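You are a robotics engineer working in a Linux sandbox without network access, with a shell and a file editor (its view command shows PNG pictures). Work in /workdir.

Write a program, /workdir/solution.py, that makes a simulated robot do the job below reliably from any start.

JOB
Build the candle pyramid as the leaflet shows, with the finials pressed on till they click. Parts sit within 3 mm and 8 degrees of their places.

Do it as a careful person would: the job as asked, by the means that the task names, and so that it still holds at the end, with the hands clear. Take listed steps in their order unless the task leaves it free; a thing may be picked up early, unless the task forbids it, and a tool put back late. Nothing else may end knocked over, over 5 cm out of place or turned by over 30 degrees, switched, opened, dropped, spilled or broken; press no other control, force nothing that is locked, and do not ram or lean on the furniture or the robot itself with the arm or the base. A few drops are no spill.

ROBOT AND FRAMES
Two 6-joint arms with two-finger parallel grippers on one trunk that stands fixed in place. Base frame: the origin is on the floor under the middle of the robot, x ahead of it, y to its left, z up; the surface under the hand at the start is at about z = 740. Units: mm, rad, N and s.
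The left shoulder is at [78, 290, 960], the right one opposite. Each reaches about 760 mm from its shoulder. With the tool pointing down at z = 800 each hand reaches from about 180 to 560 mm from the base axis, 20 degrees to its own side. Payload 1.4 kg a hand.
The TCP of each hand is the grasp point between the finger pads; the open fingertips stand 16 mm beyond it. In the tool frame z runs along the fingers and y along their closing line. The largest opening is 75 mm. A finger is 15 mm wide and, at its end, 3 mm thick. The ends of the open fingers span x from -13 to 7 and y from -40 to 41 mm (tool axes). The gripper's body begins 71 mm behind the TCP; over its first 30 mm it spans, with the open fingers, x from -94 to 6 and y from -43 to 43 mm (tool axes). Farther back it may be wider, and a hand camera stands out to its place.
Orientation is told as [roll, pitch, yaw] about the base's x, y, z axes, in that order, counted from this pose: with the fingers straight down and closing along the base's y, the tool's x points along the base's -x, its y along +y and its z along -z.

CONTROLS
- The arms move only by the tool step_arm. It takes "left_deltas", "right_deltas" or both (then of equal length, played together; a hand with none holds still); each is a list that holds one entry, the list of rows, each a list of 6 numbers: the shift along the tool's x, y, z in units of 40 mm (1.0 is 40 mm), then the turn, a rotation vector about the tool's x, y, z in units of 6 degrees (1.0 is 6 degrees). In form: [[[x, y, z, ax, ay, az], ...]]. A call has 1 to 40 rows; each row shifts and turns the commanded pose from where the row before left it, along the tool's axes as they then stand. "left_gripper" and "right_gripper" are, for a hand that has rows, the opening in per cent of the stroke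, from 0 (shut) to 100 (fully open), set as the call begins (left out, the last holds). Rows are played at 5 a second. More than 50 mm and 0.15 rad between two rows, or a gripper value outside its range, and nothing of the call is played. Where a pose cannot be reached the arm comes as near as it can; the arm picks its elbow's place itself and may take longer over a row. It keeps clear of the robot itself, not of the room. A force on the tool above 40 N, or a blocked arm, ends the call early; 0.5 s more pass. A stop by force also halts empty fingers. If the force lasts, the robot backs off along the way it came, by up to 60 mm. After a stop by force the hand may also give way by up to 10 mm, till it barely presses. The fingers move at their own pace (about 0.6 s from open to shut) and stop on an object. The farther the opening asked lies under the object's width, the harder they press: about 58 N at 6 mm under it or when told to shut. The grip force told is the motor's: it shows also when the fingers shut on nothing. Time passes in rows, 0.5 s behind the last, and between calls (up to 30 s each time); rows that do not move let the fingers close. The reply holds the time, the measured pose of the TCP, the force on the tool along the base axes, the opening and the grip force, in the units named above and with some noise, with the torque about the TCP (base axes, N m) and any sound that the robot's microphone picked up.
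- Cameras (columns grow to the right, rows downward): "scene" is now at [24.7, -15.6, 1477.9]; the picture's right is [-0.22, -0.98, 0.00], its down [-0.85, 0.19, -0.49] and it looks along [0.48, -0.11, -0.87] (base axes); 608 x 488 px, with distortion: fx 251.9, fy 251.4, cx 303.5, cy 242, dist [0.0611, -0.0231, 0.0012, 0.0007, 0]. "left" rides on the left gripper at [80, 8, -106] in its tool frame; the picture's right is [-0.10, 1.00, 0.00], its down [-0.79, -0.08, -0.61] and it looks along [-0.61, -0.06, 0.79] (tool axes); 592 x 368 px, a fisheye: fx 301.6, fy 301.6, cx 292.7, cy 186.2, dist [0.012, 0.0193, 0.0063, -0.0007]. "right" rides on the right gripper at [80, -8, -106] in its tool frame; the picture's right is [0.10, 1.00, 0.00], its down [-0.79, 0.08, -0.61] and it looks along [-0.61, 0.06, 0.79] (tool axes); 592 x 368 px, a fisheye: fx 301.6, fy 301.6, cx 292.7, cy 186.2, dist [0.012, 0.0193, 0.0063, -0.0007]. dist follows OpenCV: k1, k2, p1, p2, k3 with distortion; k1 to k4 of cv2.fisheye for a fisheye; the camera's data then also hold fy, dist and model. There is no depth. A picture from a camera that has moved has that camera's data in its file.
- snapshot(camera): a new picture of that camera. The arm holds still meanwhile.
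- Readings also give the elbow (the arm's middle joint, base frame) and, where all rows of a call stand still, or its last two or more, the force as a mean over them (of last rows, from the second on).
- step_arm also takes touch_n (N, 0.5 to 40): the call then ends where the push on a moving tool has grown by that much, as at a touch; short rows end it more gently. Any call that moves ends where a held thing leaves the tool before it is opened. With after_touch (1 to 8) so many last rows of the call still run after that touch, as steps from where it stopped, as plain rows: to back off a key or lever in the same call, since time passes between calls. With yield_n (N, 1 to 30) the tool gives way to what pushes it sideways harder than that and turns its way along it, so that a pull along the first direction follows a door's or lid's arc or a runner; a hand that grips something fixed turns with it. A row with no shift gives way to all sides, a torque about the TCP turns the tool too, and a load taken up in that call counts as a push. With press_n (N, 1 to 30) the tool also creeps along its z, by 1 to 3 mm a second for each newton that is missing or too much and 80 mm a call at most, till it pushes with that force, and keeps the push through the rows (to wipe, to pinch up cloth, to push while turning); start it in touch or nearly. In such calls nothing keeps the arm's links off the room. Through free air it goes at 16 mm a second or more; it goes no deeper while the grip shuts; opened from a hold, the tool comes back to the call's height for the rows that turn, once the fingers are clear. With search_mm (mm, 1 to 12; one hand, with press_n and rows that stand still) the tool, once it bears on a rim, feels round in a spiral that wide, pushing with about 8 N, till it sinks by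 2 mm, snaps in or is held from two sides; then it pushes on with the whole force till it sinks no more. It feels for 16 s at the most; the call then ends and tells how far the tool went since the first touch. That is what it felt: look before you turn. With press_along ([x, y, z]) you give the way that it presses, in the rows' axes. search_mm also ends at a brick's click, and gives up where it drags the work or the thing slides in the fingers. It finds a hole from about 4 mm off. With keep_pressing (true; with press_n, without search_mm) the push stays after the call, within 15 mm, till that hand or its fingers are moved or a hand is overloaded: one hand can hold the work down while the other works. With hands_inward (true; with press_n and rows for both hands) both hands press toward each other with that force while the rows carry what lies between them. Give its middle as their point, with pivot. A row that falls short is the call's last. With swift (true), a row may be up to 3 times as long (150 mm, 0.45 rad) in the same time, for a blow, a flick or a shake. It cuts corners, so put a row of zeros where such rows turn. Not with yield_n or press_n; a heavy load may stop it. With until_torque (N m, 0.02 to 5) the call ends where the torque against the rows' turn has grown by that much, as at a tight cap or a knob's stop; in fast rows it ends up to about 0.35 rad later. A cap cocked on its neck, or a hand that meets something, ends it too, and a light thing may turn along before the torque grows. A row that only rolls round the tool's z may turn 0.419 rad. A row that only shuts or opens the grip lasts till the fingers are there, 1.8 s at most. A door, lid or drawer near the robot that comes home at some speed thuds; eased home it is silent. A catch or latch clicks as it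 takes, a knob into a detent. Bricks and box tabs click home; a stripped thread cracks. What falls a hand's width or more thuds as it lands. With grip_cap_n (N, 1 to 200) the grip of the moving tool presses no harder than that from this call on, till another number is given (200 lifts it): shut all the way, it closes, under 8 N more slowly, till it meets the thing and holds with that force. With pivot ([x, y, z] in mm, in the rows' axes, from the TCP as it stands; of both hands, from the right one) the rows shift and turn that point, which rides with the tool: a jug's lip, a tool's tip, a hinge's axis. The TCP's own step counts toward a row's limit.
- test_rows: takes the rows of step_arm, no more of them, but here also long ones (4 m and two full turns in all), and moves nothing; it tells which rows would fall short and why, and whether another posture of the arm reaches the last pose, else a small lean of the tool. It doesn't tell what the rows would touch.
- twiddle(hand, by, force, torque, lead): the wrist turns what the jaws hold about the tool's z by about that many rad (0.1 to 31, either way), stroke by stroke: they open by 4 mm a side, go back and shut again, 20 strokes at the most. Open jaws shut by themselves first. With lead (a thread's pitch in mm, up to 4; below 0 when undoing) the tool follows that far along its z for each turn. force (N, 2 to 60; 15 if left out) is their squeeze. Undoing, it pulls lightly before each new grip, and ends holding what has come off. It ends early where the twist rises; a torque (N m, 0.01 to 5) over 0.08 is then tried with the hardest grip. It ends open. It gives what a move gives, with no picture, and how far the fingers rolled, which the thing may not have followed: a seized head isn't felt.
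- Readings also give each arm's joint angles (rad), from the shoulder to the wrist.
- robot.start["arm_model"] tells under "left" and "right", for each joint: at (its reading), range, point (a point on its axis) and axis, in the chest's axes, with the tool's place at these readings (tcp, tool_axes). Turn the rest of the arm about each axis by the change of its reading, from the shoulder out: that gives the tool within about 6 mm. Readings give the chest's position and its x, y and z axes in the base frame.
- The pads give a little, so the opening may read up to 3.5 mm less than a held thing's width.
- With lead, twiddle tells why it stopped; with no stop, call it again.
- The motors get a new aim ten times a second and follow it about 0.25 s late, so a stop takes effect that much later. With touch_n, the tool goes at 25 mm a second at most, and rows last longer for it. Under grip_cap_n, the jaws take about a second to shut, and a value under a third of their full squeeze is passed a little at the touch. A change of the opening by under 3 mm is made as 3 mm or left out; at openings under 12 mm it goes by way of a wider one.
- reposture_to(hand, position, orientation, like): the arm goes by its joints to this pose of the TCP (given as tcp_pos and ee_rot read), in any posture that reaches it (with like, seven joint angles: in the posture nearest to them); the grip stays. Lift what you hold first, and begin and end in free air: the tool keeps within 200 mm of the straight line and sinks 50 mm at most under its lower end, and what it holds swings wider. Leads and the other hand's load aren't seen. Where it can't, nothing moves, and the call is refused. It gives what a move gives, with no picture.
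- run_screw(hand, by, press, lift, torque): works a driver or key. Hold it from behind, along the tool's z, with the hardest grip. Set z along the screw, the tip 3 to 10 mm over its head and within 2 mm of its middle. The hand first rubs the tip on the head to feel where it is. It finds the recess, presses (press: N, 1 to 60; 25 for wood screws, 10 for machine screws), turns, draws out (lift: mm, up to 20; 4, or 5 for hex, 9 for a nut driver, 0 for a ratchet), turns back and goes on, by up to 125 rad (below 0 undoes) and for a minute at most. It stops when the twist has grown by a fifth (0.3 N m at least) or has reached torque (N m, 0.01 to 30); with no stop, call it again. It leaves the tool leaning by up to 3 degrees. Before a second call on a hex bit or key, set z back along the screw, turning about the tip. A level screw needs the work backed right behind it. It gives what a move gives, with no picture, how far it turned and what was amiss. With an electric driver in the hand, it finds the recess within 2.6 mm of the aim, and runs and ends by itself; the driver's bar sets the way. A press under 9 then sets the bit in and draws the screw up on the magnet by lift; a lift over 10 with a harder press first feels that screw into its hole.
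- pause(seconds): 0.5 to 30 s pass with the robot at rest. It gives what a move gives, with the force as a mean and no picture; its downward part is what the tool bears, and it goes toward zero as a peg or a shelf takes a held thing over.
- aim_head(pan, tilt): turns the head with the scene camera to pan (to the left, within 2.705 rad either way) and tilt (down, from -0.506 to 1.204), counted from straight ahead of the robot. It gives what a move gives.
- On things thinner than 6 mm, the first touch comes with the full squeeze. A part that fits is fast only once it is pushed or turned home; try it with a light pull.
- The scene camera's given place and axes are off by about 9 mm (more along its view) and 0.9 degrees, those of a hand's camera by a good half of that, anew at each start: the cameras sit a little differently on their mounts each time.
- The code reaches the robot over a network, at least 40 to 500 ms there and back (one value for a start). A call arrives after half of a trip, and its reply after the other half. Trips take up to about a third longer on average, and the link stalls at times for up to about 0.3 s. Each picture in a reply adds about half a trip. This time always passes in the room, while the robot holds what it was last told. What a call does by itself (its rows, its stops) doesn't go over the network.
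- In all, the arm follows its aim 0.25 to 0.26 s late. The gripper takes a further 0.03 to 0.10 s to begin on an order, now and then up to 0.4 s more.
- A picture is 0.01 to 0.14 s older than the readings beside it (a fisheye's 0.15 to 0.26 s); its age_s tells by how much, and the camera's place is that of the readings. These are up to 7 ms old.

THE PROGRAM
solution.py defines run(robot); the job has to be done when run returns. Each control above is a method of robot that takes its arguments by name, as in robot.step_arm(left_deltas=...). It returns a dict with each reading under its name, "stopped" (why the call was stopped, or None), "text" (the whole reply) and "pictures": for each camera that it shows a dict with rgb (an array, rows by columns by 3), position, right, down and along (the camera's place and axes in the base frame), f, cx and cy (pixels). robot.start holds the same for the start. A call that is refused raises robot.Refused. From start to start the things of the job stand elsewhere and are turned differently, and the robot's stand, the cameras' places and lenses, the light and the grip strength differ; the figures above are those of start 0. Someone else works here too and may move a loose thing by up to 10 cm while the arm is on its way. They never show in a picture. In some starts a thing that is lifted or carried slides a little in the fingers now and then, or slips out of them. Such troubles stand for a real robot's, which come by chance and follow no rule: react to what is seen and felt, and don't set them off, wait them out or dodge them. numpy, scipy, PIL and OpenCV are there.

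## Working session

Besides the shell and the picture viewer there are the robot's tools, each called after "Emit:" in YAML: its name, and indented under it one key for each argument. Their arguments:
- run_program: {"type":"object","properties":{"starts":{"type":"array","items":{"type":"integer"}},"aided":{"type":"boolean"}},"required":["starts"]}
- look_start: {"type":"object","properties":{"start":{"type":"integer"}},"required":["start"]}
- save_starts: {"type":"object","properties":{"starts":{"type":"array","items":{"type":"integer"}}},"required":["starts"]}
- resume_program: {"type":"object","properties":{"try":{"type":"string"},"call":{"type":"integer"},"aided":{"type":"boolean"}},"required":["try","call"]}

Start 0 reads:
time_s: 0.0
left_tcp_pos: [301.9, 140.2, 958.9]
left_ee_rot: [-0.023, -0.002, -0.009]
left_wrist_force: [-0.3, -0.1, -0.4]
left_ft_torque: [-0.06, -0.05, 0.0]
left_opening: 75.0
left_finger_force: 0.0
left_joint angles: [0.501, 0.202, 0.0, 1.686, 1.241, 1.552, 0.494]
left_elbow: [124.1, 265.1, 1218.9]
right_tcp_pos: [309.6, -125.7, 958.4]
right_ee_rot: [0.012, -0.012, 0.016]
right_wrist_force: [-0.2, 0.2, -0.5]
right_ft_torque: [0.02, -0.04, 0.02]
right_opening: 75.0
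right_finger_force: 0.0
right_joint angles: [0.536, 0.253, 0.0, 1.623, 1.248, 1.567, 0.518]
right_elbow: [134.2, -255.8, 1216.0]
chest position: [-0.1, -0.1, 960.0]
chest axes: [[1.0, -0.0004, 0.0], [0.0004, 1.0, 0.0], [0.0, 0.0, 1.0]]
head pan, tilt: [-0.216, 1.056]
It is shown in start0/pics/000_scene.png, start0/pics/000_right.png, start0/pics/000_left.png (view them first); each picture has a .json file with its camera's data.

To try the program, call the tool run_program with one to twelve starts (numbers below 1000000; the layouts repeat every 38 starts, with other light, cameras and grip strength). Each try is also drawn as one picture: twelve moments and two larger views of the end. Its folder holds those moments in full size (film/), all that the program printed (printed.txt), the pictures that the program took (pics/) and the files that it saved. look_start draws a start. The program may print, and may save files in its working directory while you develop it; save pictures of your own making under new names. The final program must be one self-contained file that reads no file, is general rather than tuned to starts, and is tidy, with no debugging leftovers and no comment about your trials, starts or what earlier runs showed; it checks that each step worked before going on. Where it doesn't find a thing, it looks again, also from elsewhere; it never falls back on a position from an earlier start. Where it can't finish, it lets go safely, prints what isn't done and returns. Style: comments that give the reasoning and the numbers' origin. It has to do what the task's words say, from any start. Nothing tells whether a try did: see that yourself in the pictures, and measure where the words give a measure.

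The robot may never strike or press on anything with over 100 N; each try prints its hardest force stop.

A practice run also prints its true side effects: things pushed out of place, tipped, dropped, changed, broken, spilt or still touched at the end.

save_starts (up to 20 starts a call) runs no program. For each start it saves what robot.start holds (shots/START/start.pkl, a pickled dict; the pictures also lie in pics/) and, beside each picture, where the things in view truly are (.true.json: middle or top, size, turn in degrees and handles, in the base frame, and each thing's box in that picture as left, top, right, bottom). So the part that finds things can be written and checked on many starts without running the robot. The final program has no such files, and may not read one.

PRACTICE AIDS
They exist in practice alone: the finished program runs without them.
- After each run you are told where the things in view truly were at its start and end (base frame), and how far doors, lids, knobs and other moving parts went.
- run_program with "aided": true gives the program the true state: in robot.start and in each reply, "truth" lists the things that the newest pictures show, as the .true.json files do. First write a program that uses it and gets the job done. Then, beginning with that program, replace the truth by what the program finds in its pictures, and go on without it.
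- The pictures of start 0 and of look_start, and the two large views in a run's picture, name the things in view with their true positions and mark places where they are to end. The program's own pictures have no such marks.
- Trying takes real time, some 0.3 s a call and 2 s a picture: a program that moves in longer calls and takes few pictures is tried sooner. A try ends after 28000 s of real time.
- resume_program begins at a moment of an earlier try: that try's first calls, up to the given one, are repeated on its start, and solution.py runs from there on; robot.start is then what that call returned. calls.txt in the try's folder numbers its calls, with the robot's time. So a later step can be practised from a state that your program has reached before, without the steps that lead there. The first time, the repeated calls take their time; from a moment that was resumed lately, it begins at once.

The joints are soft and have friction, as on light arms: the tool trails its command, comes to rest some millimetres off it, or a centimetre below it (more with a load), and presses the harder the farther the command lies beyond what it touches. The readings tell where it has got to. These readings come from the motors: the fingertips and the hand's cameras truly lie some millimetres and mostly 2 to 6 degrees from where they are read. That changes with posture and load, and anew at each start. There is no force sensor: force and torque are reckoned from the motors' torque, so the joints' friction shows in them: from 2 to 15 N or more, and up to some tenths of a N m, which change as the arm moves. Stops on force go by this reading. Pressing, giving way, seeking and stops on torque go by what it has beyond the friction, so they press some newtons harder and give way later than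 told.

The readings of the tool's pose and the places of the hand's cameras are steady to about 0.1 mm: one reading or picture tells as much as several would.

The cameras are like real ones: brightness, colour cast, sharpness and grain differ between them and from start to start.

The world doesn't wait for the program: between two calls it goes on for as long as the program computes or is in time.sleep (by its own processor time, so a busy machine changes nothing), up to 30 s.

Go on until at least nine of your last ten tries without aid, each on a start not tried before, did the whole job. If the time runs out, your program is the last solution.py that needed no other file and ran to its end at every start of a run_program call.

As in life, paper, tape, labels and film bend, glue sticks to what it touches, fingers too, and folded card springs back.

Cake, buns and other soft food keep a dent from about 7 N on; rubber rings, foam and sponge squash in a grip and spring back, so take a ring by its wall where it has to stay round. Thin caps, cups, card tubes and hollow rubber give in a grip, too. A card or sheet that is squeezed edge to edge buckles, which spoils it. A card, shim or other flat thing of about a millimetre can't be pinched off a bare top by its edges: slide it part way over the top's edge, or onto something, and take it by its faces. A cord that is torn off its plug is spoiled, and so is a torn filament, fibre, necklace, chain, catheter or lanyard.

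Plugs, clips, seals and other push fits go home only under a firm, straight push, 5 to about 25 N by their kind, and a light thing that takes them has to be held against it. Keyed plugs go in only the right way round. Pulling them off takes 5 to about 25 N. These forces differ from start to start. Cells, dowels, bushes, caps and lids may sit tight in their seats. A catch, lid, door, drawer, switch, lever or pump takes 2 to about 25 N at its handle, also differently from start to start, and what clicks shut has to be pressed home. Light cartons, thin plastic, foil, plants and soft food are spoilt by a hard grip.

```bash
cd /workdir; ls -laR . | head -50; cat start0/pics/*.json; nproc; python3 -c "import cv2, scipy, numpy; print(cv2.__version__, scipy.__version__, numpy.__version__)"
```

```text
.:
total 16
drwxr-xr-x  4 agent agent 4096 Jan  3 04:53 .
drwxr-xr-x 22 root  root  4096 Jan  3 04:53 ..
drwxr-xr-x  2 agent agent 4096 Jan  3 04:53 pics
drwxr-xr-x  3 agent agent 4096 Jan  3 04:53 start0

./pics:
total 8
drwxr-xr-x 2 agent agent 4096 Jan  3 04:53 .
drwxr-xr-x 4 agent agent 4096 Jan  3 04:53 ..

./start0:
total 12
drwxr-xr-x 3 agent agent 4096 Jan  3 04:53 .
drwxr-xr-x 4 agent agent 4096 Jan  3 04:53 ..
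drwxr-xr-x 2 agent agent 4096 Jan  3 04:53 pics

./start0/pics:
total 1024
drwxr-xr-x 2 agent agent   4096 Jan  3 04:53 .
drwxr-xr-x 3 agent agent   4096 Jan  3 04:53 ..
-rw-r--r-- 1 agent agent    272 Jan  1  1970 000_left.json
-rw-r--r-- 1 agent agent 293964 Jan  1  1970 000_left.png
-rw-r--r-- 1 agent agent    269 Jan  1  1970 000_right.json
-rw-r--r-- 1 agent agent 349861 Jan  1  1970 000_right.png
-rw-r--r-- 1 agent agent    271 Jan  1  1970 000_scene.json
-rw-r--r-- 1 agent agent 380372 Jan  1  1970 000_scene.png
{"position": [222.3, 151.2, 1062.7], "right": [0.1049, 0.9943, -0.0216], "down": [0.7849, -0.0694, 0.6157], "along": [0.6107, -0.0815, -0.7876], "f": 301.6, "cx": 292.7, "cy": 186.2, "fy": 301.6, "dist": [0.012, 0.0193, 0.0063, -0.0007], "model": "fisheye", "age_s": 0.23}{"position": [228.0, -136.6, 1063.5], "right": [-0.1145, 0.9933, 0.0111], "down": [0.7778, 0.0826, 0.6231], "along": [0.6181, 0.08, -0.782], "f": 301.6, "cx": 292.7, "cy": 186.2, "fy": 301.6, "dist": [0.012, 0.0193, 0.0063, -0.0007], "model": "fisheye", "age_s": 0.156}{"position": [24.7, -15.6, 1477.9], "right": [-0.2155, -0.9765, 0.0], "down": [-0.8495, 0.1874, -0.4931], "along": [0.4815, -0.1063, -0.87], "f": 251.9, "cx": 303.5, "cy": 242.0, "fy": 251.4, "dist": [0.0611, -0.0231, 0.0012, 0.0007, 0], "model": "radial", "age_s": 0.04}2
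4.12.0 1.16.1 2.3.5
```

View /workdir/start0/pics/000_scene.png

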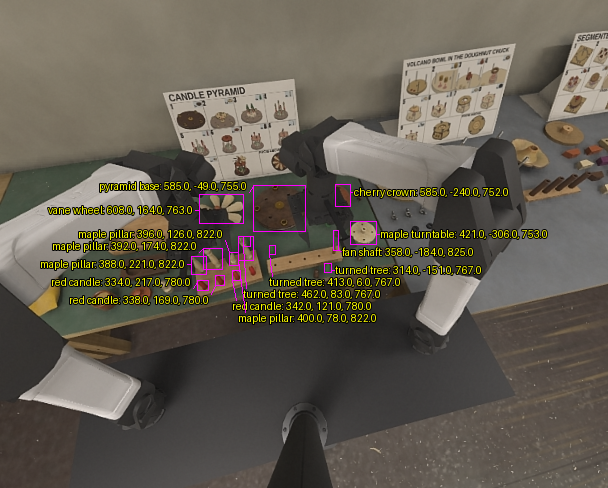

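View /workdir/start0/pics/000_right.png

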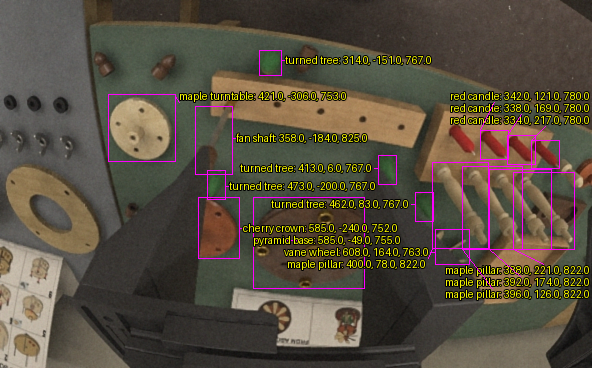

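View /workdir/start0/pics/000_left.png

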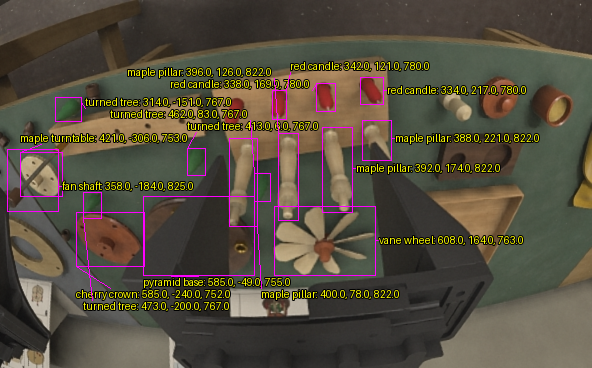

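Emit:
save_starts:
  starts: [0,1,2,3,4,5,6,7,8,9,10,11,12,13,14,15,16,17,18,19]

```text
shots/0: start.pkl, pics/000_scene.true.json, pics/000_right.true.json, pics/000_left.true.json
shots/1: start.pkl, pics/000_scene.true.json, pics/000_right.true.json, pics/000_left.true.json
shots/2: start.pkl, pics/000_scene.true.json, pics/000_right.true.json, pics/000_left.true.json
shots/3: start.pkl, pics/000_scene.true.json, pics/000_right.true.json, pics/000_left.true.json
shots/4: start.pkl, pics/000_scene.true.json, pics/000_right.true.json, pics/000_left.true.json
shots/5: start.pkl, pics/000_scene.true.json, pics/000_right.true.json, pics/000_left.true.json
shots/6: start.pkl, pics/000_scene.true.json, pics/000_right.true.json, pics/000_left.true.json
shots/7: start.pkl, pics/000_scene.true.json, pics/000_right.true.json, pics/000_left.true.json
shots/8: start.pkl, pics/000_scene.true.json, pics/000_right.true.json, pics/000_left.true.json
shots/9: start.pkl, pics/000_scene.true.json, pics/000_right.true.json, pics/000_left.true.json
shots/10: start.pkl, pics/000_scene.true.json, pics/000_right.true.json, pics/000_left.true.json
shots/11: start.pkl, pics/000_scene.true.json, pics/000_right.true.json, pics/000_left.true.json
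shots/12: start.pkl, pics/000_scene.true.json, pics/000_right.true.json, pics/000_left.true.json
shots/13: start.pkl, pics/000_scene.true.json, pics/000_right.true.json, pics/000_left.true.json
shots/14: start.pkl, pics/000_scene.true.json, pics/000_right.true.json, pics/000_left.true.json
shots/15: start.pkl, pics/000_scene.true.json, pics/000_right.true.json, pics/000_left.true.json
shots/16: start.pkl, pics/000_scene.true.json, pics/000_right.true.json, pics/000_left.true.json
shots/17: start.pkl, pics/000_scene.true.json, pics/000_right.true.json, pics/000_left.true.json
shots/18: start.pkl, pics/000_scene.true.json, pics/000_right.true.json, pics/000_left.true.json
shots/19: start.pkl, pics/000_scene.true.json, pics/000_right.true.json, pics/000_left.true.json
```

Emit:
look_start:
  start: 1

```text
time_s: 0.0
left_tcp_pos: [252.1, 100.7, 1014.2]
left_ee_rot: [-0.021, 0.004, -0.012]
left_wrist_force: [-0.5, 0.5, -0.7]
left_ft_torque: [-0.04, -0.01, -0.04]
left_opening: 75.0
left_finger_force: 0.1
left_joint angles: [0.693, 0.14, 0.0, 1.541, 1.45, 1.553, 0.681]
left_elbow: [104.1, 264.1, 1221.0]
right_tcp_pos: [257.8, -472.9, 1016.4]
right_ee_rot: [-0.012, 0.019, -0.018]
right_wrist_force: [-0.1, 0.0, 0.3]
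right_ft_torque: [0.0, 0.04, -0.02]
right_opening: 75.0
right_finger_force: 0.1
right_joint angles: [-0.609, 0.113, 0.0, 1.566, 1.471, 1.592, -0.593]
right_elbow: [101.1, -328.9, 1222.0]
chest position: [-0.1, 0.1, 960.0]
chest axes: [[1.0, -0.0004, 0.0], [0.0004, 1.0, 0.0], [0.0, 0.0, 1.0]]
head pan, tilt: [-0.005, 0.979]
pictures: runs/002_start1/pics/000_scene.png, runs/002_start1/pics/000_right.png, runs/002_start1/pics/000_left.png
```

```bash
cd /workdir; ls -R shots/0; cat shots/0/pics/000_scene.true.json; echo; cat shots/0/pics/000_right.true.json; python3 -c "
import pickle
d=pickle.load(open('shots/0/start.pkl','rb'))
for k,v in d.items():
    if k=='pictures':
        for c,p in v.items(): print(c,{a:(b if a!='rgb' else b.shape) for a,b in p.items()})
    else: print(k,repr(v))
"
```

```text
shots/0:
pics
start.pkl

shots/0/pics:
000_left.json
000_left.png
000_left.true.json
000_right.json
000_right.png
000_right.true.json
000_scene.json
000_scene.png
000_scene.true.json
{"time_s": 0.0, "things": [{"name": "pyramid base", "centre": [585.0, -49.0, 755.0], "size": [190.0, 190.0, 31.0], "yaw": -89.0, "tilt": 0, "foot_top_z": [740.0, 771.0], "box": [253, 185, 305, 231]}, {"name": "maple turntable", "centre": [421.0, -306.0, 753.0], "size": [86.0, 86.0, 27.0], "yaw": -14.0, "tilt": 0, "foot_top_z": [740.0, 767.0], "box": [350, 221, 376, 244]}, {"name": "cherry crown", "centre": [585.0, -240.0, 752.0], "size": [140.0, 140.0, 25.0], "yaw": -90.0, "tilt": 0, "foot_top_z": [740.0, 765.0], "box": [335, 184, 350, 206]}, {"name": "fan shaft", "centre": [358.0, -184.0, 825.0], "size": [16.0, 16.0, 162.0], "yaw": -90.0, "tilt": 0, "foot_top_z": [744.0, 906.0], "box": [333, 230, 338, 250]}, {"name": "vane wheel", "centre": [608.0, 164.0, 763.0], "size": [170.0, 170.0, 46.0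], "yaw": -79.0, "tilt": 0, "foot_top_z": [740.0, 786.0], "box": [199, 194, 243, 223]}, {"name": "maple pillar", "centre": [388.0, 221.0, 822.0], "size": [18.0, 18.0, 139.0], "yaw": -85.0, "tilt": 0, "foot_top_z": [753.0, 892.0], "box": [191, 256, 206, 274]}, {"name": "turned tree", "centre": [413.0, 6.0, 767.0], "size": [21.0, 21.0, 55.0], "yaw": -91.0, "tilt": 0, "foot_top_z": [740.0, 795.0], "box": [269, 245, 275, 254]}, {"name": "red candle", "centre": [334.0, 217.0, 780.0], "size": [14.0, 14.0, 72.0], "yaw": -85.0, "tilt": 0, "foot_top_z": [744.0, 816.0], "box": [197, 280, 208, 290]}, {"name": "maple pillar", "centre": [392.0, 174.0, 822.0], "size": [18.0, 18.0, 139.0], "yaw": -85.0, "tilt": 0, "foot_top_z": [753.0, 892.0], "box": [203, 248, 222, 269]}, {"name": "turned tree", "centre": [462.0, 83.0, 767.0], "size": [21.0, 21.0, 55.0], "yaw": -58.0, "tilt": 0, "foot_top_z": [740.0, 795.0], "box": [243, 236, 250, 246]}, {"name": "red candle", "centre": [338.0, 169.0, 780.0], "size": [14.0, 14.0, 72.0], "yaw": -85.0, "tilt": 0, "foot_top_z": [744.0, 816.0], "box": [215, 275, 224, 285]}, {"name": "maple pillar", "centre": [396.0, 126.0, 822.0], "size": [18.0, 18.0, 139.0], "yaw": -85.0, "tilt": 0, "foot_top_z": [753.0, 892.0], "box": [229, 252, 238, 265]}, {"name": "turned tree", "centre": [314.0, -151.0, 767.0], "size": [21.0, 21.0, 55.0], "yaw": 135.0, "tilt": 0, "foot_top_z": [740.0, 795.0], "box": [324, 263, 331, 272]}, {"name": "red candle", "centre": [342.0, 121.0, 780.0], "size": [14.0, 14.0, 72.0], "yaw": -85.0, "tilt": 0, "foot_top_z": [744.0, 816.0], "box": [232, 270, 240, 280]}, {"name": "maple pillar", "centre": [400.0, 78.0, 822.0], "size": [18.0, 18.0, 139.0], "yaw": -85.0, "tilt": 0, "foot_top_z": [753.0, 892.0], "box": [238, 236, 253, 260]}, {"name": "turned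 tree", "centre": [473.0, -200.0, 767.0], "size": [21.0, 21.0, 55.0], "yaw": 84.0, "tilt": 0, "foot_top_z": [740.0, 795.0]}]}
{"time_s": 0.0, "things": [{"name": "pyramid base", "centre": [585.0, -49.0, 755.0], "size": [190.0, 190.0, 31.0], "yaw": -89.0, "tilt": 0, "foot_top_z": [740.0, 771.0], "box": [253, 197, 364, 288]}, {"name": "maple turntable", "centre": [421.0, -306.0, 753.0], "size": [86.0, 86.0, 27.0], "yaw": -14.0, "tilt": 0, "foot_top_z": [740.0, 767.0], "box": [108, 94, 175, 161]}, {"name": "cherry crown", "centre": [585.0, -240.0, 752.0], "size": [140.0, 140.0, 25.0], "yaw": -90.0, "tilt": 0, "foot_top_z": [740.0, 765.0], "box": [198, 197, 239, 258]}, {"name": "fan shaft", "centre": [358.0, -184.0, 825.0], "size": [16.0, 16.0, 162.0], "yaw": -90.0, "tilt": 0, "foot_top_z": [744.0, 906.0], "box": [195, 106, 232, 174]}, {"name": "vane wheel", "centre": [608.0, 164.0, 763.0], "size": [170.0, 170.0, 46.0], "yaw": -79.0, "tilt": 0, "foot_top_z": [740.0, 786.0], "box": [435, 229, 469, 264]}, {"name": "maple pillar", "centre": [388.0, 221.0, 822.0], "size": [18.0, 18.0, 139.0], "yaw": -85.0, "tilt": 0, "foot_top_z": [753.0, 892.0], "box": [513, 172, 574, 249]}, {"name": "turned tree", "centre": [413.0, 6.0, 767.0], "size": [21.0, 21.0, 55.0], "yaw": -91.0, "tilt": 0, "foot_top_z": [740.0, 795.0], "box": [378, 155, 396, 184]}, {"name": "red candle", "centre": [334.0, 217.0, 780.0], "size": [14.0, 14.0, 72.0], "yaw": -85.0, "tilt": 0, "foot_top_z": [744.0, 816.0], "box": [531, 140, 559, 168]}, {"name": "maple pillar", "centre": [392.0, 174.0, 822.0], "size": [18.0, 18.0, 139.0], "yaw": -85.0, "tilt": 0, "foot_top_z": [753.0, 892.0], "box": [489, 169, 551, 249]}, {"name": "turned tree", "centre": [462.0, 83.0, 767.0], "size": [21.0, 21.0, 55.0], "yaw": -58.0, "tilt":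 0, "foot_top_z": [740.0, 795.0], "box": [415, 192, 433, 221]}, {"name": "red candle", "centre": [338.0, 169.0, 780.0], "size": [14.0, 14.0, 72.0], "yaw": -85.0, "tilt": 0, "foot_top_z": [744.0, 816.0], "box": [507, 135, 535, 164]}, {"name": "maple pillar", "centre": [396.0, 126.0, 822.0], "size": [18.0, 18.0, 139.0], "yaw": -85.0, "tilt": 0, "foot_top_z": [753.0, 892.0], "box": [462, 166, 522, 249]}, {"name": "turned tree", "centre": [314.0, -151.0, 767.0], "size": [21.0, 21.0, 55.0], "yaw": 135.0, "tilt": 0, "foot_top_z": [740.0, 795.0], "box": [259, 50, 281, 75]}, {"name": "red candle", "centre": [342.0, 121.0, 780.0], "size": [14.0, 14.0, 72.0], "yaw": -85.0, "tilt": 0, "foot_top_z": [744.0, 816.0], "box": [480, 130, 508, 159]}, {"name": "maple pillar", "centre": [400.0, 78.0, 822.0], "size": [18.0, 18.0, 139.0], "yaw": -85.0, "tilt": 0, "foot_top_z": [753.0, 892.0], "box": [432, 162, 488, 248]}, {"name": "turned tree", "centre": [473.0, -200.0, 767.0], "size": [21.0, 21.0, 55.0], "yaw": 84.0, "tilt": 0, "foot_top_z": [740.0, 795.0], "box": [207, 170, 225, 199]}]}stopped None
text 'time_s: 0.0\nleft_tcp_pos: [301.9, 140.2, 958.9]\nleft_ee_rot: [-0.023, -0.002, -0.009]\nleft_wrist_force: [-0.3, -0.1, -0.4]\nleft_ft_torque: [-0.06, -0.05, 0.0]\nleft_opening: 75.0\nleft_finger_force: 0.0\nleft_joint angles: [0.501, 0.202, 0.0, 1.686, 1.241, 1.552, 0.494]\nleft_elbow: [124.1, 265.1, 1218.9]\nright_tcp_pos: [309.6, -125.7, 958.4]\nright_ee_rot: [0.012, -0.012, 0.016]\nright_wrist_force: [-0.2, 0.2, -0.5]\nright_ft_torque: [0.02, -0.04, 0.02]\nright_opening: 75.0\nright_finger_force: 0.0\nright_joint angles: [0.536, 0.253, 0.0, 1.623, 1.248, 1.567, 0.518]\nright_elbow: [134.2, -255.8, 1216.0]\nchest position: [-0.1, -0.1, 960.0]\nchest axes: [[1.0, -0.0004, 0.0], [0.0004,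 1.0, 0.0], [0.0, 0.0, 1.0]]\nhead pan, tilt: [-0.216, 1.056]'
time_s 0.0
left_tcp_pos [301.9, 140.2, 958.9]
left_ee_rot [-0.023, -0.002, -0.009]
left_wrist_force [-0.3, -0.1, -0.4]
left_ft_torque [-0.06, -0.05, 0.0]
left_opening 75.0
left_finger_force 0.0
left_joint angles [0.501, 0.202, 0.0, 1.686, 1.241, 1.552, 0.494]
left_elbow [124.1, 265.1, 1218.9]
right_tcp_pos [309.6, -125.7, 958.4]
right_ee_rot [0.012, -0.012, 0.016]
right_wrist_force [-0.2, 0.2, -0.5]
right_ft_torque [0.02, -0.04, 0.02]
right_opening 75.0
right_finger_force 0.0
right_joint angles [0.536, 0.253, 0.0, 1.623, 1.248, 1.567, 0.518]
right_elbow [134.2, -255.8, 1216.0]
chest position [-0.1, -0.1, 960.0]
chest axes [[1.0, -0.0004, 0.0], [0.0004, 1.0, 0.0], [0.0, 0.0, 1.0]]
head pan, tilt [-0.216, 1.056]
scene {'position': array([  24.7,  -15.6, 1477.9]), 'right': array([-0.2155, -0.9765,  0.    ]), 'down': array([-0.8495,  0.1874, -0.4931]), 'along': array([ 0.4815, -0.1063, -0.87  ]), 'f': 251.9, 'cx': 303.5, 'cy': 242.0, 'fy': 251.4, 'dist': array([ 0.0611, -0.0231,  0.0012,  0.0007,  0.    ]), 'model': 'radial', 'age_s': 0.04, 'rgb': (488, 608, 3)}
right {'position': array([ 228. , -136.6, 1063.5]), 'right': array([-0.1145,  0.9933,  0.0111]), 'down': array([0.7778, 0.0826, 0.6231]), 'along': array([ 0.6181,  0.08  , -0.782 ]), 'f': 301.6, 'cx': 292.7, 'cy': 186.2, 'fy': 301.6, 'dist': array([ 0.012 ,  0.0193,  0.0063, -0.0007]), 'model': 'fisheye', 'age_s': 0.156, 'rgb': (368, 592, 3)}
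left {'position': array([ 222.3,  151.2, 1062.7]), 'right': array([ 0.1049,  0.9943, -0.0216]), 'down': array([ 0.7849, -0.0694,  0.6157]), 'along': array([ 0.6107, -0.0815, -0.7876]), 'f': 301.6, 'cx': 292.7, 'cy': 186.2, 'fy': 301.6, 'dist': array([ 0.012 ,  0.0193,  0.0063, -0.0007]), 'model': 'fisheye', 'age_s': 0.23, 'rgb': (368, 592, 3)}
arm_model {'left': {'at': [0.50108, 0.20263, 0.0, 1.68546, 1.24075, 1.55212, 0.49375], 'range': [[-2.58309, 3.01942], [-1.53589, 2.05949], [0.0, 0.0], [0.03491, 3.05433], [-1.53589, 1.53589], [0.03491, 3.10669], [-2.05949, 2.05949]], 'point': [[60.0, 300.0, -40.9], [77.5, 290.4, 0.0], [77.5, 290.4, 0.0], [124.1, 264.8, 258.6], [344.7, 144.0, 239.2], [380.2, 124.6, 165.7], [345.6, 142.8, 129.9]], 'axis': [[0.0, 0.0, -1.0], [0.4804, 0.8771, 0.0], [0.0, 0.0, 0.0], [0.4804, 0.8771, 0.0], [0.4804, 0.8771, 0.0], [0.877, -0.4804, 0.0126], [-0.0021, 0.0224, 0.9997]], 'slides': [False, False, False, False, False, False, False], 'tcp': [301.9, 140.2, -1.2], 'tool_axes': [[-1.0, 0.0075, -0.0023], [0.0075, 0.9997, -0.0224], [0.0021, -0.0224, -0.9997]]}, 'right': {'at': [0.53547, 0.25272, 0.0, 1.62333, 1.24826, 1.56661, 0.51871], 'range': [[-2.58309, 3.01942], [-1.53589, 2.05949], [0.0, 0.0], [0.03491, 3.05433], [-1.53589, 1.53589], [0.03491, 3.10669], [-2.05949, 2.05949]], 'point': [[60.0, -300.0, -40.9], [77.2, -289.8, 0.0], [77.2, -289.8, 0.0], [134.0, -256.1, 255.6], [350.5, -127.7, 239.2], [385.5, -106.9, 165.9], [352.0, -126.6, 129.9]], 'axis': [[0.0, 0.0, 1.0], [-0.5102, 0.8601, 0.0], [0.0, 0.0, 0.0], [-0.5102, 0.8601, 0.0], [-0.5102, 0.8601, 0.0], [-0.8599, -0.5101, -0.0172], [0.0126, 0.0125, -0.9998]], 'slides': [False, False, False, False, False, False, False], 'tcp': [309.7, -125.7, -1.7], 'tool_axes': [[-0.9998, -0.0166, -0.0128], [-0.0168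, 0.9998, 0.0122], [0.0126, 0.0125, -0.9998]]}}
```

View /workdir/runs/002_start1/pics/000_scene.png

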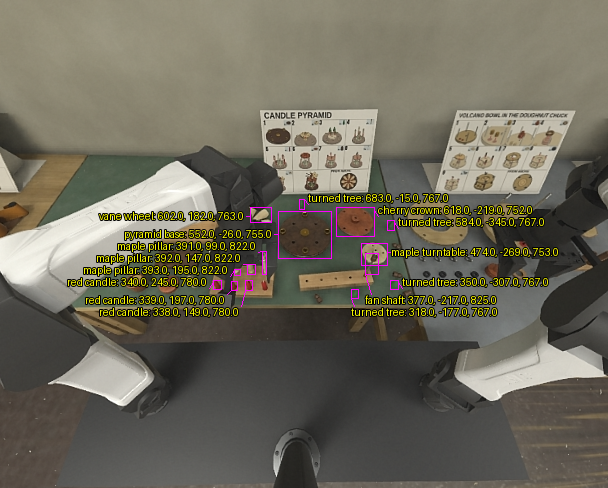

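Emit:
save_starts:
  starts: [20,21,22,23,24,25,26,27,28,29,30,31,32,33,34,35,36,37]

```text
shots/20: start.pkl, pics/000_scene.true.json, pics/000_right.true.json, pics/000_left.true.json
shots/21: start.pkl, pics/000_scene.true.json, pics/000_right.true.json, pics/000_left.true.json
shots/22: start.pkl, pics/000_scene.true.json, pics/000_right.true.json, pics/000_left.true.json
shots/23: start.pkl, pics/000_scene.true.json, pics/000_right.true.json, pics/000_left.true.json
shots/24: start.pkl, pics/000_scene.true.json, pics/000_right.true.json, pics/000_left.true.json
shots/25: start.pkl, pics/000_scene.true.json, pics/000_right.true.json, pics/000_left.true.json
shots/26: start.pkl, pics/000_scene.true.json, pics/000_right.true.json, pics/000_left.true.json
shots/27: start.pkl, pics/000_scene.true.json, pics/000_right.true.json, pics/000_left.true.json
shots/28: start.pkl, pics/000_scene.true.json, pics/000_right.true.json, pics/000_left.true.json
shots/29: start.pkl, pics/000_scene.true.json, pics/000_right.true.json, pics/000_left.true.json
shots/30: start.pkl, pics/000_scene.true.json, pics/000_right.true.json, pics/000_left.true.json
shots/31: start.pkl, pics/000_scene.true.json, pics/000_right.true.json, pics/000_left.true.json
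shots/32: start.pkl, pics/000_scene.true.json, pics/000_right.true.json, pics/000_left.true.json
shots/33: start.pkl, pics/000_scene.true.json, pics/000_right.true.json, pics/000_left.true.json
shots/34: start.pkl, pics/000_scene.true.json, pics/000_right.true.json, pics/000_left.true.json
shots/35: start.pkl, pics/000_scene.true.json, pics/000_right.true.json, pics/000_left.true.json
shots/36: start.pkl, pics/000_scene.true.json, pics/000_right.true.json, pics/000_left.true.json
shots/37: start.pkl, pics/000_scene.true.json, pics/000_right.true.json, pics/000_left.true.json
```

```bash
cd /workdir; mkdir -p tmp; cat > lay.py <<'E'
import json,pickle,numpy as np
for s in range(38):
    d=pickle.load(open(f'shots/{s}/start.pkl','rb'))
    th={}
    for c in ['scene','left','right']:
        for t in json.load(open(f'shots/{s}/pics/000_{c}.true.json'))['things']:
            th[(t['name'],tuple(t['centre']))]=t
    print(s,'L',d['left_tcp_pos'],'R',d['right_tcp_pos'],d['head pan, tilt'],d['chest position'])
    by={}
    for (n,c),t in th.items(): by.setdefault(n,[]).append(f"{c[0]:.0f},{c[1]:.0f},{c[2]:.0f}/{t['yaw']:.0f}")
    for n in by: print('    ',n,' '.join(by[n]))
E
python3 lay.py | head -130
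python3 -c "
from PIL import Image
im=Image.open('shots/1/pics/000_scene.png').crop((150,90,450,320)).resize((1500,1150),Image.LANCZOS); im.save('tmp/a.png')
im=Image.open('shots/0/pics/000_right.png').resize((1480,920),Image.LANCZOS); im.save('tmp/b.png')
"
```

```text
0 L [301.9, 140.2, 958.9] R [309.6, -125.7, 958.4] [-0.216, 1.056] [-0.1, -0.1, 960.0]
     pyramid base 585,-49,755/-89
     maple turntable 421,-306,753/-14
     cherry crown 585,-240,752/-90
     fan shaft 358,-184,825/-90
     vane wheel 608,164,763/-79
     maple pillar 388,221,822/-85 392,174,822/-85 396,126,822/-85 400,78,822/-85
     turned tree 413,6,767/-91 462,83,767/-58 314,-151,767/135 473,-200,767/84
     red candle 334,217,780/-85 338,169,780/-85 342,121,780/-85
1 L [252.1, 100.7, 1014.2] R [257.8, -472.9, 1016.4] [-0.005, 0.979] [-0.1, 0.1, 960.0]
     pyramid base 552,-26,755/-90
     maple turntable 474,-269,753/90
     cherry crown 618,-219,752/85
     fan shaft 377,-217,825/-85
     vane wheel 602,182,763/-94
     maple pillar 394,243,822/-91 393,195,822/-91 392,147,822/-91 391,99,822/-91
     turned tree 683,-15,767/53 350,-307,767/-83 318,-177,767/82 584,-345,767/-38
     red candle 340,245,780/-91 339,197,780/-91 338,149,780/-91
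2 L [306.1, 130.0, 958.8] R [353.1, -172.3, 958.2] [-0.213, 1.002] [-0.0, 0.1, 960.0]
     pyramid base 595,-90,755/-90
     maple turntable 473,-341,753/-117
     cherry crown 654,-278,752/-93
     fan shaft 445,-229,825/-82
     vane wheel 635,122,763/92
     maple pillar 502,200,822/-112 484,156,822/-112 466,111,822/-112 448,67,822/-112
     turned tree 480,-52,749/-170 364,-341,767/33 363,-107,767/-19 593,-385,767/94
     red candle 452,221,780/-112 434,176,780/-112 416,132,780/-112
3 L [337.9, 202.6, 957.7] R [259.7, -74.8, 992.6] [0.01, 1.117] [-0.2, -0.0, 960.0]
     pyramid base 445,-40,755/-90
     maple turntable 343,-306,753/-110
     cherry crown 547,-244,752/-93
     fan shaft 258,-184,825/-90
     vane wheel 502,185,763/-86
     maple pillar 295,264,822/-74 309,218,822/-74 322,171,822/-74 335,125,822/-74
     turned tree 312,-92,767/33 308,14,767/-172 201,-186,767/133 387,-208,767/112
     red candle 244,249,780/-74 257,203,780/-74 270,157,780/-74
4 L [368.8, 299.8, 958.8] R [325.8, -81.4, 957.9] [0.072, 1.066] [-0.2, -0.1, 959.8]
     pyramid base 502,44,755/-92
     maple turntable 405,-182,753/-105
     cherry crown 577,-184,752/14
     fan shaft 308,-84,825/-90
     vane wheel 528,275,763/-81
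     maple pillar 368,342,822/-85 373,294,822/-85 377,246,822/-85 381,198,822/-85
     turned tree 255,300,767/79 270,-24,767/-155 257,-152,767/-87 260,121,767/130
     red candle 315,337,780/-85 319,289,780/-85 323,242,780/-85
5 L [317.1, 342.1, 957.3] R [271.7, 12.1, 960.1] [0.236, 1.105] [-0.1, -0.1, 960.2]
     pyramid base 445,110,755/-90
     maple turntable 335,-128,753/-88
     cherry crown 502,-107,752/89
     fan shaft 258,-34,825/-90
     vane wheel 486,333,763/-98
     maple pillar 336,423,822/-85 341,376,822/-85 345,328,822/-85 349,280,822/-85
     turned tree 320,173,767/-13 216,63,767/6 206,293,767/-73 219,129,767/66
     red candle 283,419,780/-85 287,371,780/-85 291,323,780/-85
6 L [336.4, 207.2, 957.8] R [308.6, -120.3, 959.2] [0.187, 1.054] [0.1, -0.0, 960.0]
     pyramid base 495,-40,755/-90
     maple turntable 336,-282,753/-172
     cherry crown 562,-255,752/-88
     fan shaft 308,-184,825/-90
     vane wheel 554,176,763/-91
     maple pillar 359,268,822/-77 370,221,822/-77 381,174,822/-77 391,127,822/-77
     turned tree 364,-35,767/-25 258,55,767/-150 359,-197,767/-136 630,-22,767/127
     red candle 307,256,780/-77 317,209,780/-77 328,162,780/-77
7 L [348.3, 193.6, 959.2] R [264.8, -456.5, 957.1] [-0.108, 0.979] [0.1, -0.1, 960.1]
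     pyramid base 631,-42,755/-86
     maple turntable 488,-278,753/-93
     cherry crown 648,-273,752/-96
     fan shaft 408,-184,825/-90
     vane wheel 633,165,763/-91
     maple pillar 481,249,822/-98 474,201,822/-98 467,154,822/-98 460,106,822/-98
     turned tree 352,-63,767/162 374,-150,767/19 501,-199,767/84 500,-11,767/85
     red candle 427,257,780/-98 420,209,780/-98 413,162,780/-98
8 L [368.1, 231.0, 958.8] R [318.6, -84.1, 963.5] [0.089, 1.04] [-0.0, 0.1, 960.1]
     pyramid base 545,10,755/-90
     maple turntable 481,-190,753/-85
     cherry crown 634,-235,752/-109
     fan shaft 358,-134,825/-90
     vane wheel 622,227,763/-95
     maple pillar 408,320,822/-93 406,272,822/-93 403,224,822/-93 401,176,822/-93
     turned tree 307,-22,767/74 417,-101,767/111 321,-89,767/-30 371,-307,767/-177
     red candle 354,322,780/-93 352,275,780/-93 349,227,780/-93
9 L [297.1, 152.9, 998.9] R [321.4, -96.0, 960.1] [0.03, 1.038] [-0.1, 0.1, 959.9]
     pyramid base 584,16,755/174
     maple turntable 468,-233,753/4
     cherry crown 619,-214,752/79
     fan shaft 358,-134,825/-90
     vane wheel 589,232,763/-92
     maple pillar 405,303,822/-96 400,256,822/-96 394,208,822/-96 389,160,822/-96
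     turned tree 302,-144,767/-50 484,-123,767/-157 312,-80,767/-144 404,34,767/157
     red candle 351,309,780/-96 346,261,780/-96 341,214,780/-96
10 L [324.6, 232.2, 999.3] R [319.5, -101.3, 958.0] [-0.003, 1.115] [0.1, -0.1, 959.9]
     pyramid base 445,10,755/-90
     maple turntable 366,-201,753/-82
     cherry crown 518,-202,752/-105
     fan shaft 258,-134,825/-90
     vane wheel 480,217,763/-175
     maple pillar 312,277,822/-90 312,229,822/-90 312,181,822/-90 312,133,822/-90
     turned tree 203,185,767/-162 201,-294,767/13 320,10,767/-176 299,-118,767/-137
     red candle 258,277,780/-90 258,229,780/-90 258,181,780/-90
11 L [310.7, 116.5, 997.8] R [271.0, -449.9, 1000.5] [-0.098, 0.899] [-0.1, 0.1, 960.0]
     pyramid base 595,10,755/-90
     maple turntable 495,-251,753/-82
     cherry crown 692,-204,752/-88
     fan shaft 408,-134,825/-90
     vane wheel 655,226,763/-97
     maple pillar 443,303,822/-83 449,255,822/-83 454,207,822/-83 460,160,822/-83
     turned tree 366,-66,767/0 723,39,767/32 359,-303,767/161 609,-309,767/32
     red candle 390,297,780/-83 395,249,780/-83 401,201,780/-83
12 L [346.2, 194.9, 958.6] R [312.1, -99.6, 959.7] [-0.002, 1.007] [0.0, -0.0, 960.0]
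     pyramid base 621,14,755/-92
     maple turntable 441,-250,753/-77
     cherry crown 644,-180,752/-94
     fan shaft 386,-152,825/-94
     vane wheel 648,228,763/-87
     maple pillar 470,282,822/-88 472,234,822/-88 474,186,822/-88 476,138,822/-88
     turned tree 398,339,767/-50 461,-9,767/143 354,-132,767/82 464,-154,767/148
     red candle 416,280,780/-88 418,232,780/-88 420,184,780/-88
13 L [372.7, 289.6, 959.4] R [301.9, -388.6, 953.1] [0.216, 1.051] [0.1, -0.1, 959.9]
     pyramid base 598,112,755/-76
     maple turntable 434,-141,753/-98
     cherry crown 580,-94,752/-90
     fan shaft 358,-34,825/-90
     vane wheel 584,336,763/86
     maple pillar 400,417,822/-92 399,369,822/-92 397,321,822/-92 396,273,822/-92
     turned tree 416,17,767/-10 302,-25,767/106 298,81,749/52 587,-194,767/126
     red candle 346,418,780/-92 345,371,780/-92 343,323,780/-92
14 L [338.4, 275.3, 958.1] R [268.7, -13.7, 960.0] [0.202, 1.105] [0.1, -0.1, 959.9]
     pyramid base 486,48,755/-91
     maple turntable 350,-187,753/106
     cherry crown 515,-168,752/86Traceback (most recent call last):
  File "/workdir/lay.py", line 11, in <module>
    for n in by: print('    ',n,' '.join(by[n]))
                 ~~~~~^^^^^^^^^^^^^^^^^^^^^^^^^^
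BrokenPipeError: [Errno 32] Broken pipe
```

View /workdir/tmp/a.png

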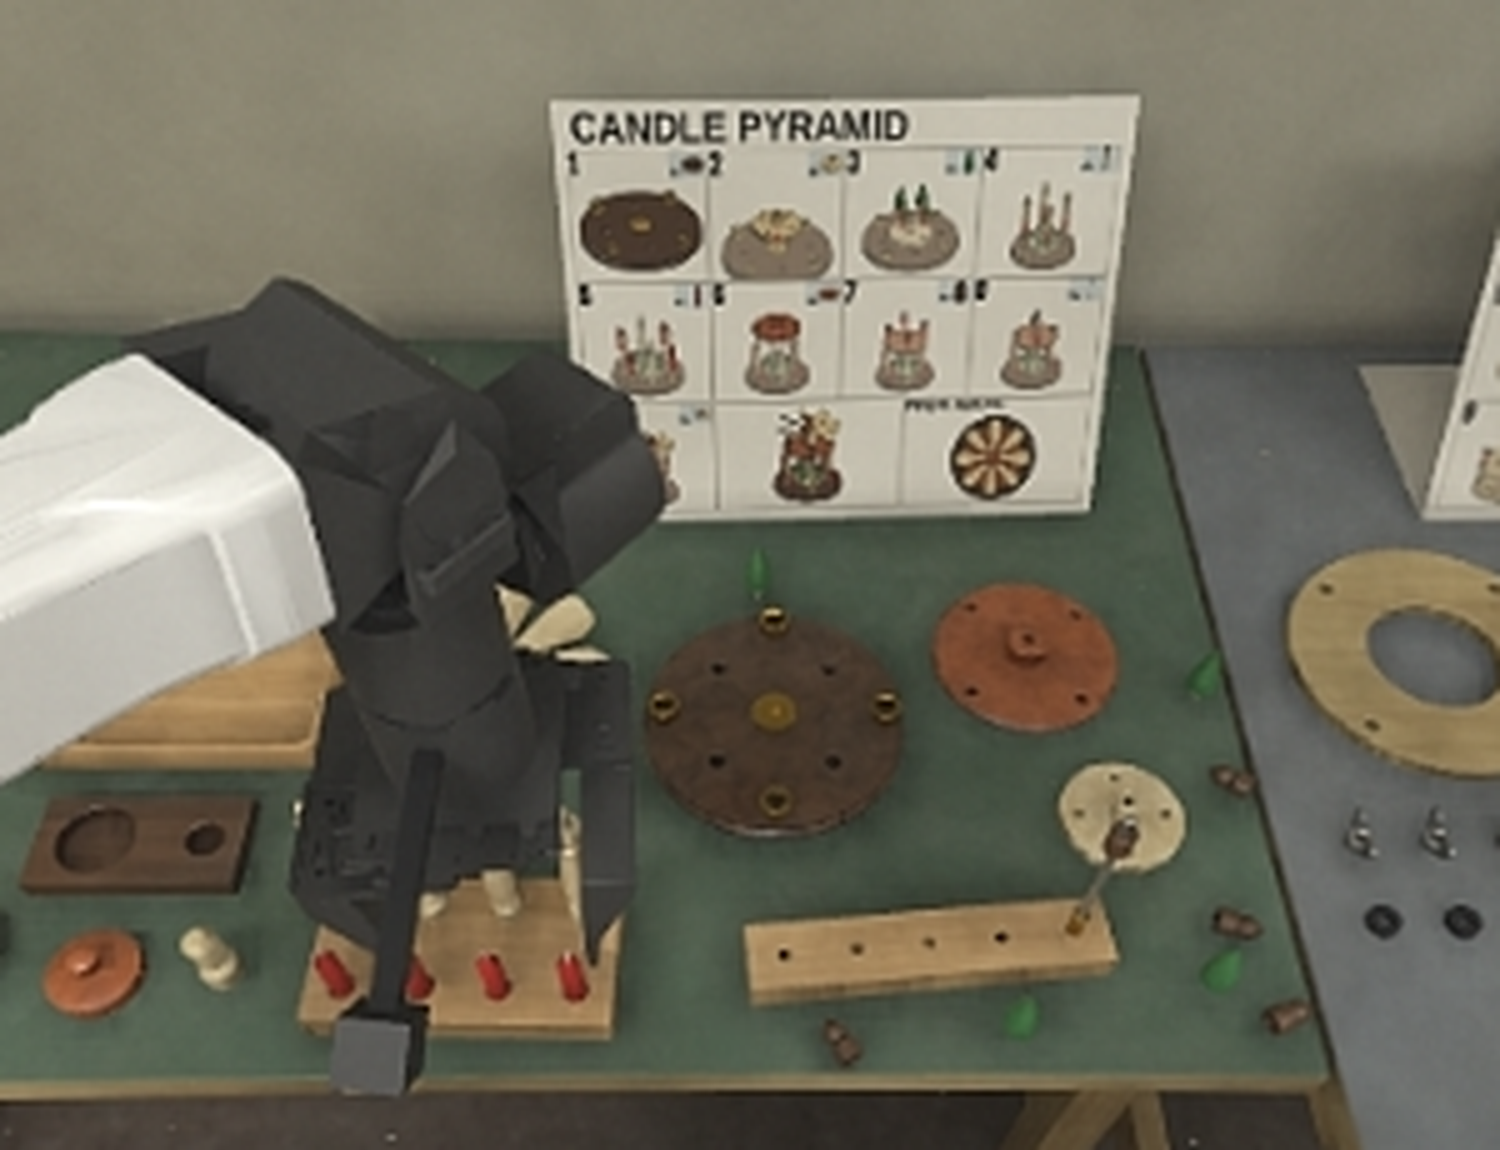

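View /workdir/tmp/b.png

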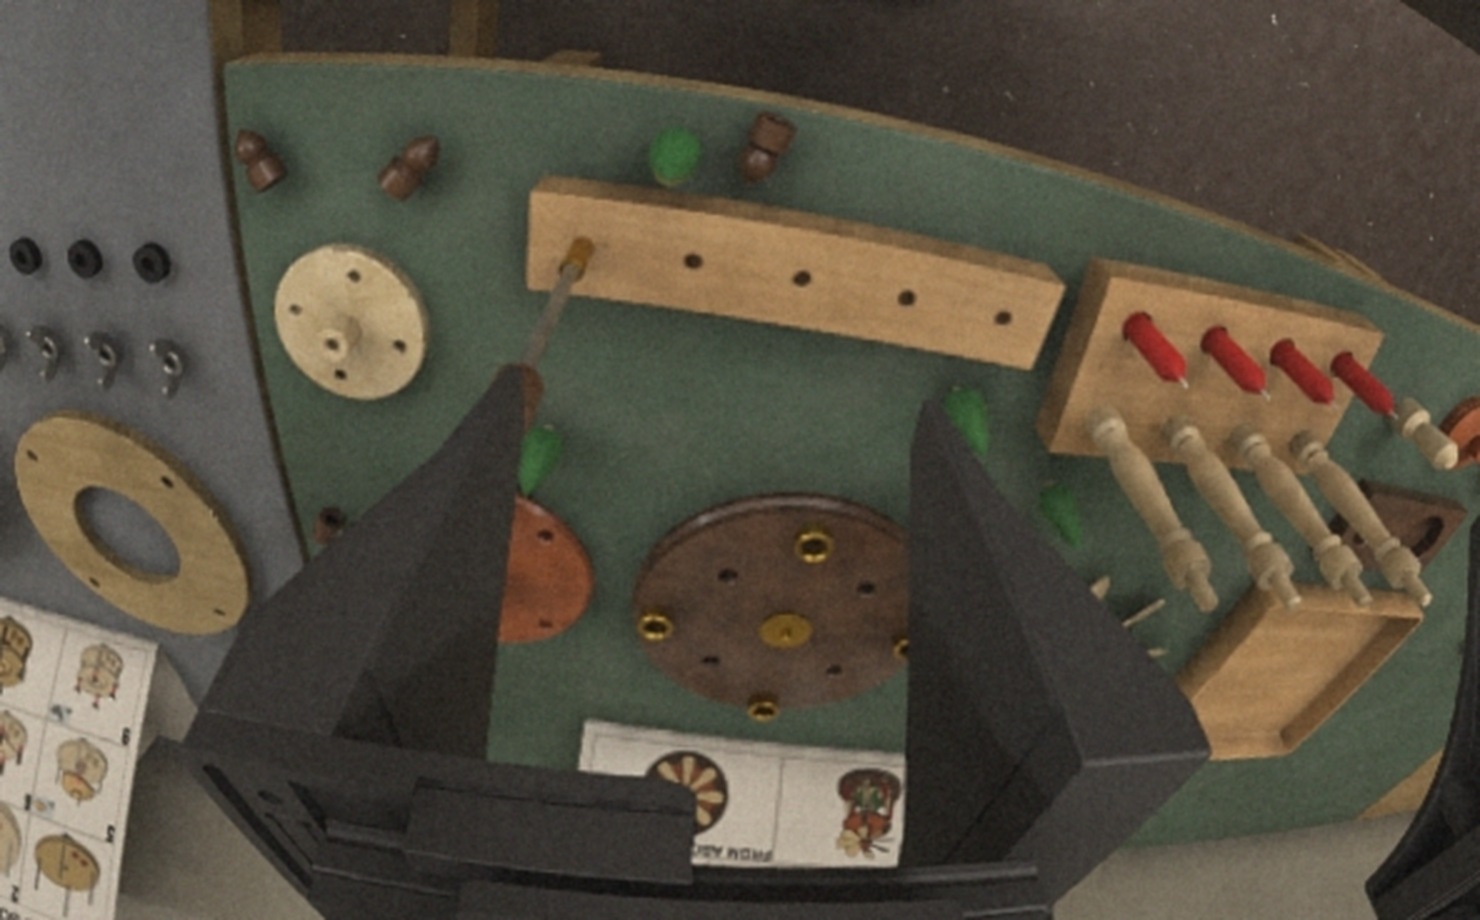

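```bash
cd /workdir; cat > lay.py <<'E'
import json,pickle,numpy as np
for s in range(38):
    d=pickle.load(open(f'shots/{s}/start.pkl','rb'))
    th={}
    for c in ['scene','left','right']:
        for t in json.load(open(f'shots/{s}/pics/000_{c}.true.json'))['things']:
            th[(t['name'],tuple(t['centre']))]=t
    by={}
    for (n,c),t in th.items(): by.setdefault(n,[]).append(t)
    o=f'{s} '
    for n in by:
        if 'candle' in n: continue
        l=by[n]
        if 'pillar' in n: l=[l[0],l[-1]]
        o+=n.split()[-1][:4]+' '+' '.join(f"{t['centre'][0]:.0f},{t['centre'][1]:.0f}"+(f"T{t['tilt']}" if t['tilt'] else '')+(f"/{t['yaw']:.0f}" if 'base' in n else '') for t in l)+' | '
    print(o)
E
python3 lay.py | tail -24
python3 -c "
from PIL import Image
for k in range(2):
  W=Image.new('RGB',(1600,1200))
  for i in range(6):
    s=[2,5,9,13,17,20,23,26,29,31,34,37][k*6+i]
    im=Image.open(f'shots/{s}/pics/000_scene.png').crop((120,120,480,330)).resize((800,400),Image.LANCZOS)
    W.paste(im,(i%2*800,i//2*400))
  W.save(f'tmp/m{k}.png')
"
```

```text
14 base 486,48/-91 | turn 350,-187 | crow 515,-168 | shaf 299,-69 | whee 487,264 | pill 348,328 347,184 | tree 371,390 205,217 344,69 202,14 | 
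15 base 553,57/-86 | turn 409,-180 | crow 586,-135 | shaf 328,-83 | whee 560,265 | pill 362,327 362,183 | tree 259,28 267,102 418,284 429,63T101 | 
16 base 531,-95/-98 | turn 385,-335 | crow 542,-322 | shaf 317,-244 | whee 526,135 | pill 365,177 339,35 | tree 288,-2T66 272,-339T100 263,-169 382,-242 | 
17 base 449,-31/-92 | turn 312,-292 | crow 489,-253 | shaf 258,-184 | whee 444,175 | pill 311,220 310,76 | tree 293,20 307,292 205,18 297,-109 | 
18 base 436,-54/-90 | turn 351,-222 | crow 485,-240 | shaf 258,-184 | whee 500,186 | pill 328,230 320,87 | tree 573,58 220,-216 270,-221 378,-329 | 
19 base 492,93/-92 | turn 270,-167 | crow 575,-150 | shaf 258,-34 | whee 523,301 | pill 298,411 314,268 | tree 412,-37 365,-28 295,71 301,162 | 
20 base 484,-53/8 | turn 344,-276 | crow 512,-279 | shaf 258,-184 | whee 481,173 | pill 318,215 320,71 | tree 204,47 305,-52 220,-57 260,-255 | 
21 base 545,10/-90 | turn 426,-302 | crow 608,-229 | shaf 358,-134 | whee 553,230 | pill 420,291 406,148 | tree 314,-187 301,84 413,44 416,-22 | 
22 base 453,124/-90 | turn 296,-126 | crow 494,-108 | shaf 258,-34 | whee 461,331 | pill 312,377 312,233 | tree 310,124 208,7 310,-209 220,90 | 
23 base 595,60/-90 | turn 485,-185 | crow 655,-136 | shaf 408,-84 | whee 627,272 | pill 477,358 446,218 | tree 353,107 358,21 505,-109 599,-245 | 
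24 base 595,110/-90 | turn 491,-161 | crow 651,-127 | shaf 415,-15 | whee 629,317 | pill 491,424 487,280 | tree 365,96 356,335 355,190 539,-73 | 
25 base 608,8/-89 | turn 576,-257 | crow 742,-218 | shaf 408,-134 | whee 641,220 | pill 504,293 503,149 | tree 376,339 353,93 460,0 446,-43 | 
26 base 568,19/-87 | turn 446,-240 | crow 602,-238 | shaf 358,-134 | whee 560,243 | pill 402,280 411,136 | tree 312,-203 425,62 307,-113 409,3 | 
27 base 484,12/179 | turn 345,-272 | crow 517,-212 | shaf 258,-134 | whee 495,216 | pill 312,264 306,120 | tree 348,-7 367,294 208,-12 309,60 | 
28 base 534,-49/-85 | turn 392,-274 | crow 571,-268 | shaf 308,-184 | whee 524,169 | pill 362,227 362,83 | tree 257,109 363,34T101 427,33T101 271,-5 | 
29 base 531,54/-85 | turn 399,-150 | crow 535,-140 | shaf 308,-84 | whee 528,284 | pill 369,362 392,220 | tree 267,-32 378,101T101 281,-126 255,271 | 
30 base 450,56/-91 | turn 352,-203 | crow 573,-143 | shaf 258,-67 | whee 430,275 | pill 294,356 292,212 | tree 215,-35 298,64 262,-215 211,-256 | 
31 base 596,-109/-90 | turn 475,-335 | crow 684,-319 | shaf 408,-234 | whee 612,110 | pill 454,220 450,76 | tree 354,-236 370,-282 471,-98 558,-290 | 
32 base 503,106/-90 | turn 393,-148 | crow 547,-92 | shaf 308,-34 | whee 542,315 | pill 363,405 340,263 | tree 418,401 274,-51 443,-32 263,79 | 
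33 base 580,121/-87 | turn 435,-111 | crow 580,-94 | shaf 332,-42 | whee 580,321 | pill 398,408 408,265 | tree 336,-96 303,115 464,354 329,-202 | 
34 base 472,-2/175 | turn 361,-298 | crow 505,-210 | shaf 258,-134 | whee 455,238 | pill 303,296 310,152 | tree 296,79 324,28 316,-224 222,-89 | 
35 base 629,-51/-179 | turn 528,-282 | crow 696,-269 | shaf 422,-209 | whee 697,184 | pill 491,212 486,68 | tree 364,-56 357,17 477,-51 518,-206 | 
36 base 545,60/-90 | turn 437,-201 | crow 609,-156 | shaf 358,-84 | whee 588,263 | pill 413,367 392,225 | tree 413,124 310,-226 301,61 397,-109 | 
37 base 545,110/-90 | turn 474,-108 | crow 630,-118 | shaf 358,-34 | whee 581,330 | pill 434,396 412,253 | tree 301,389 309,97 405,149 307,183 | 
```

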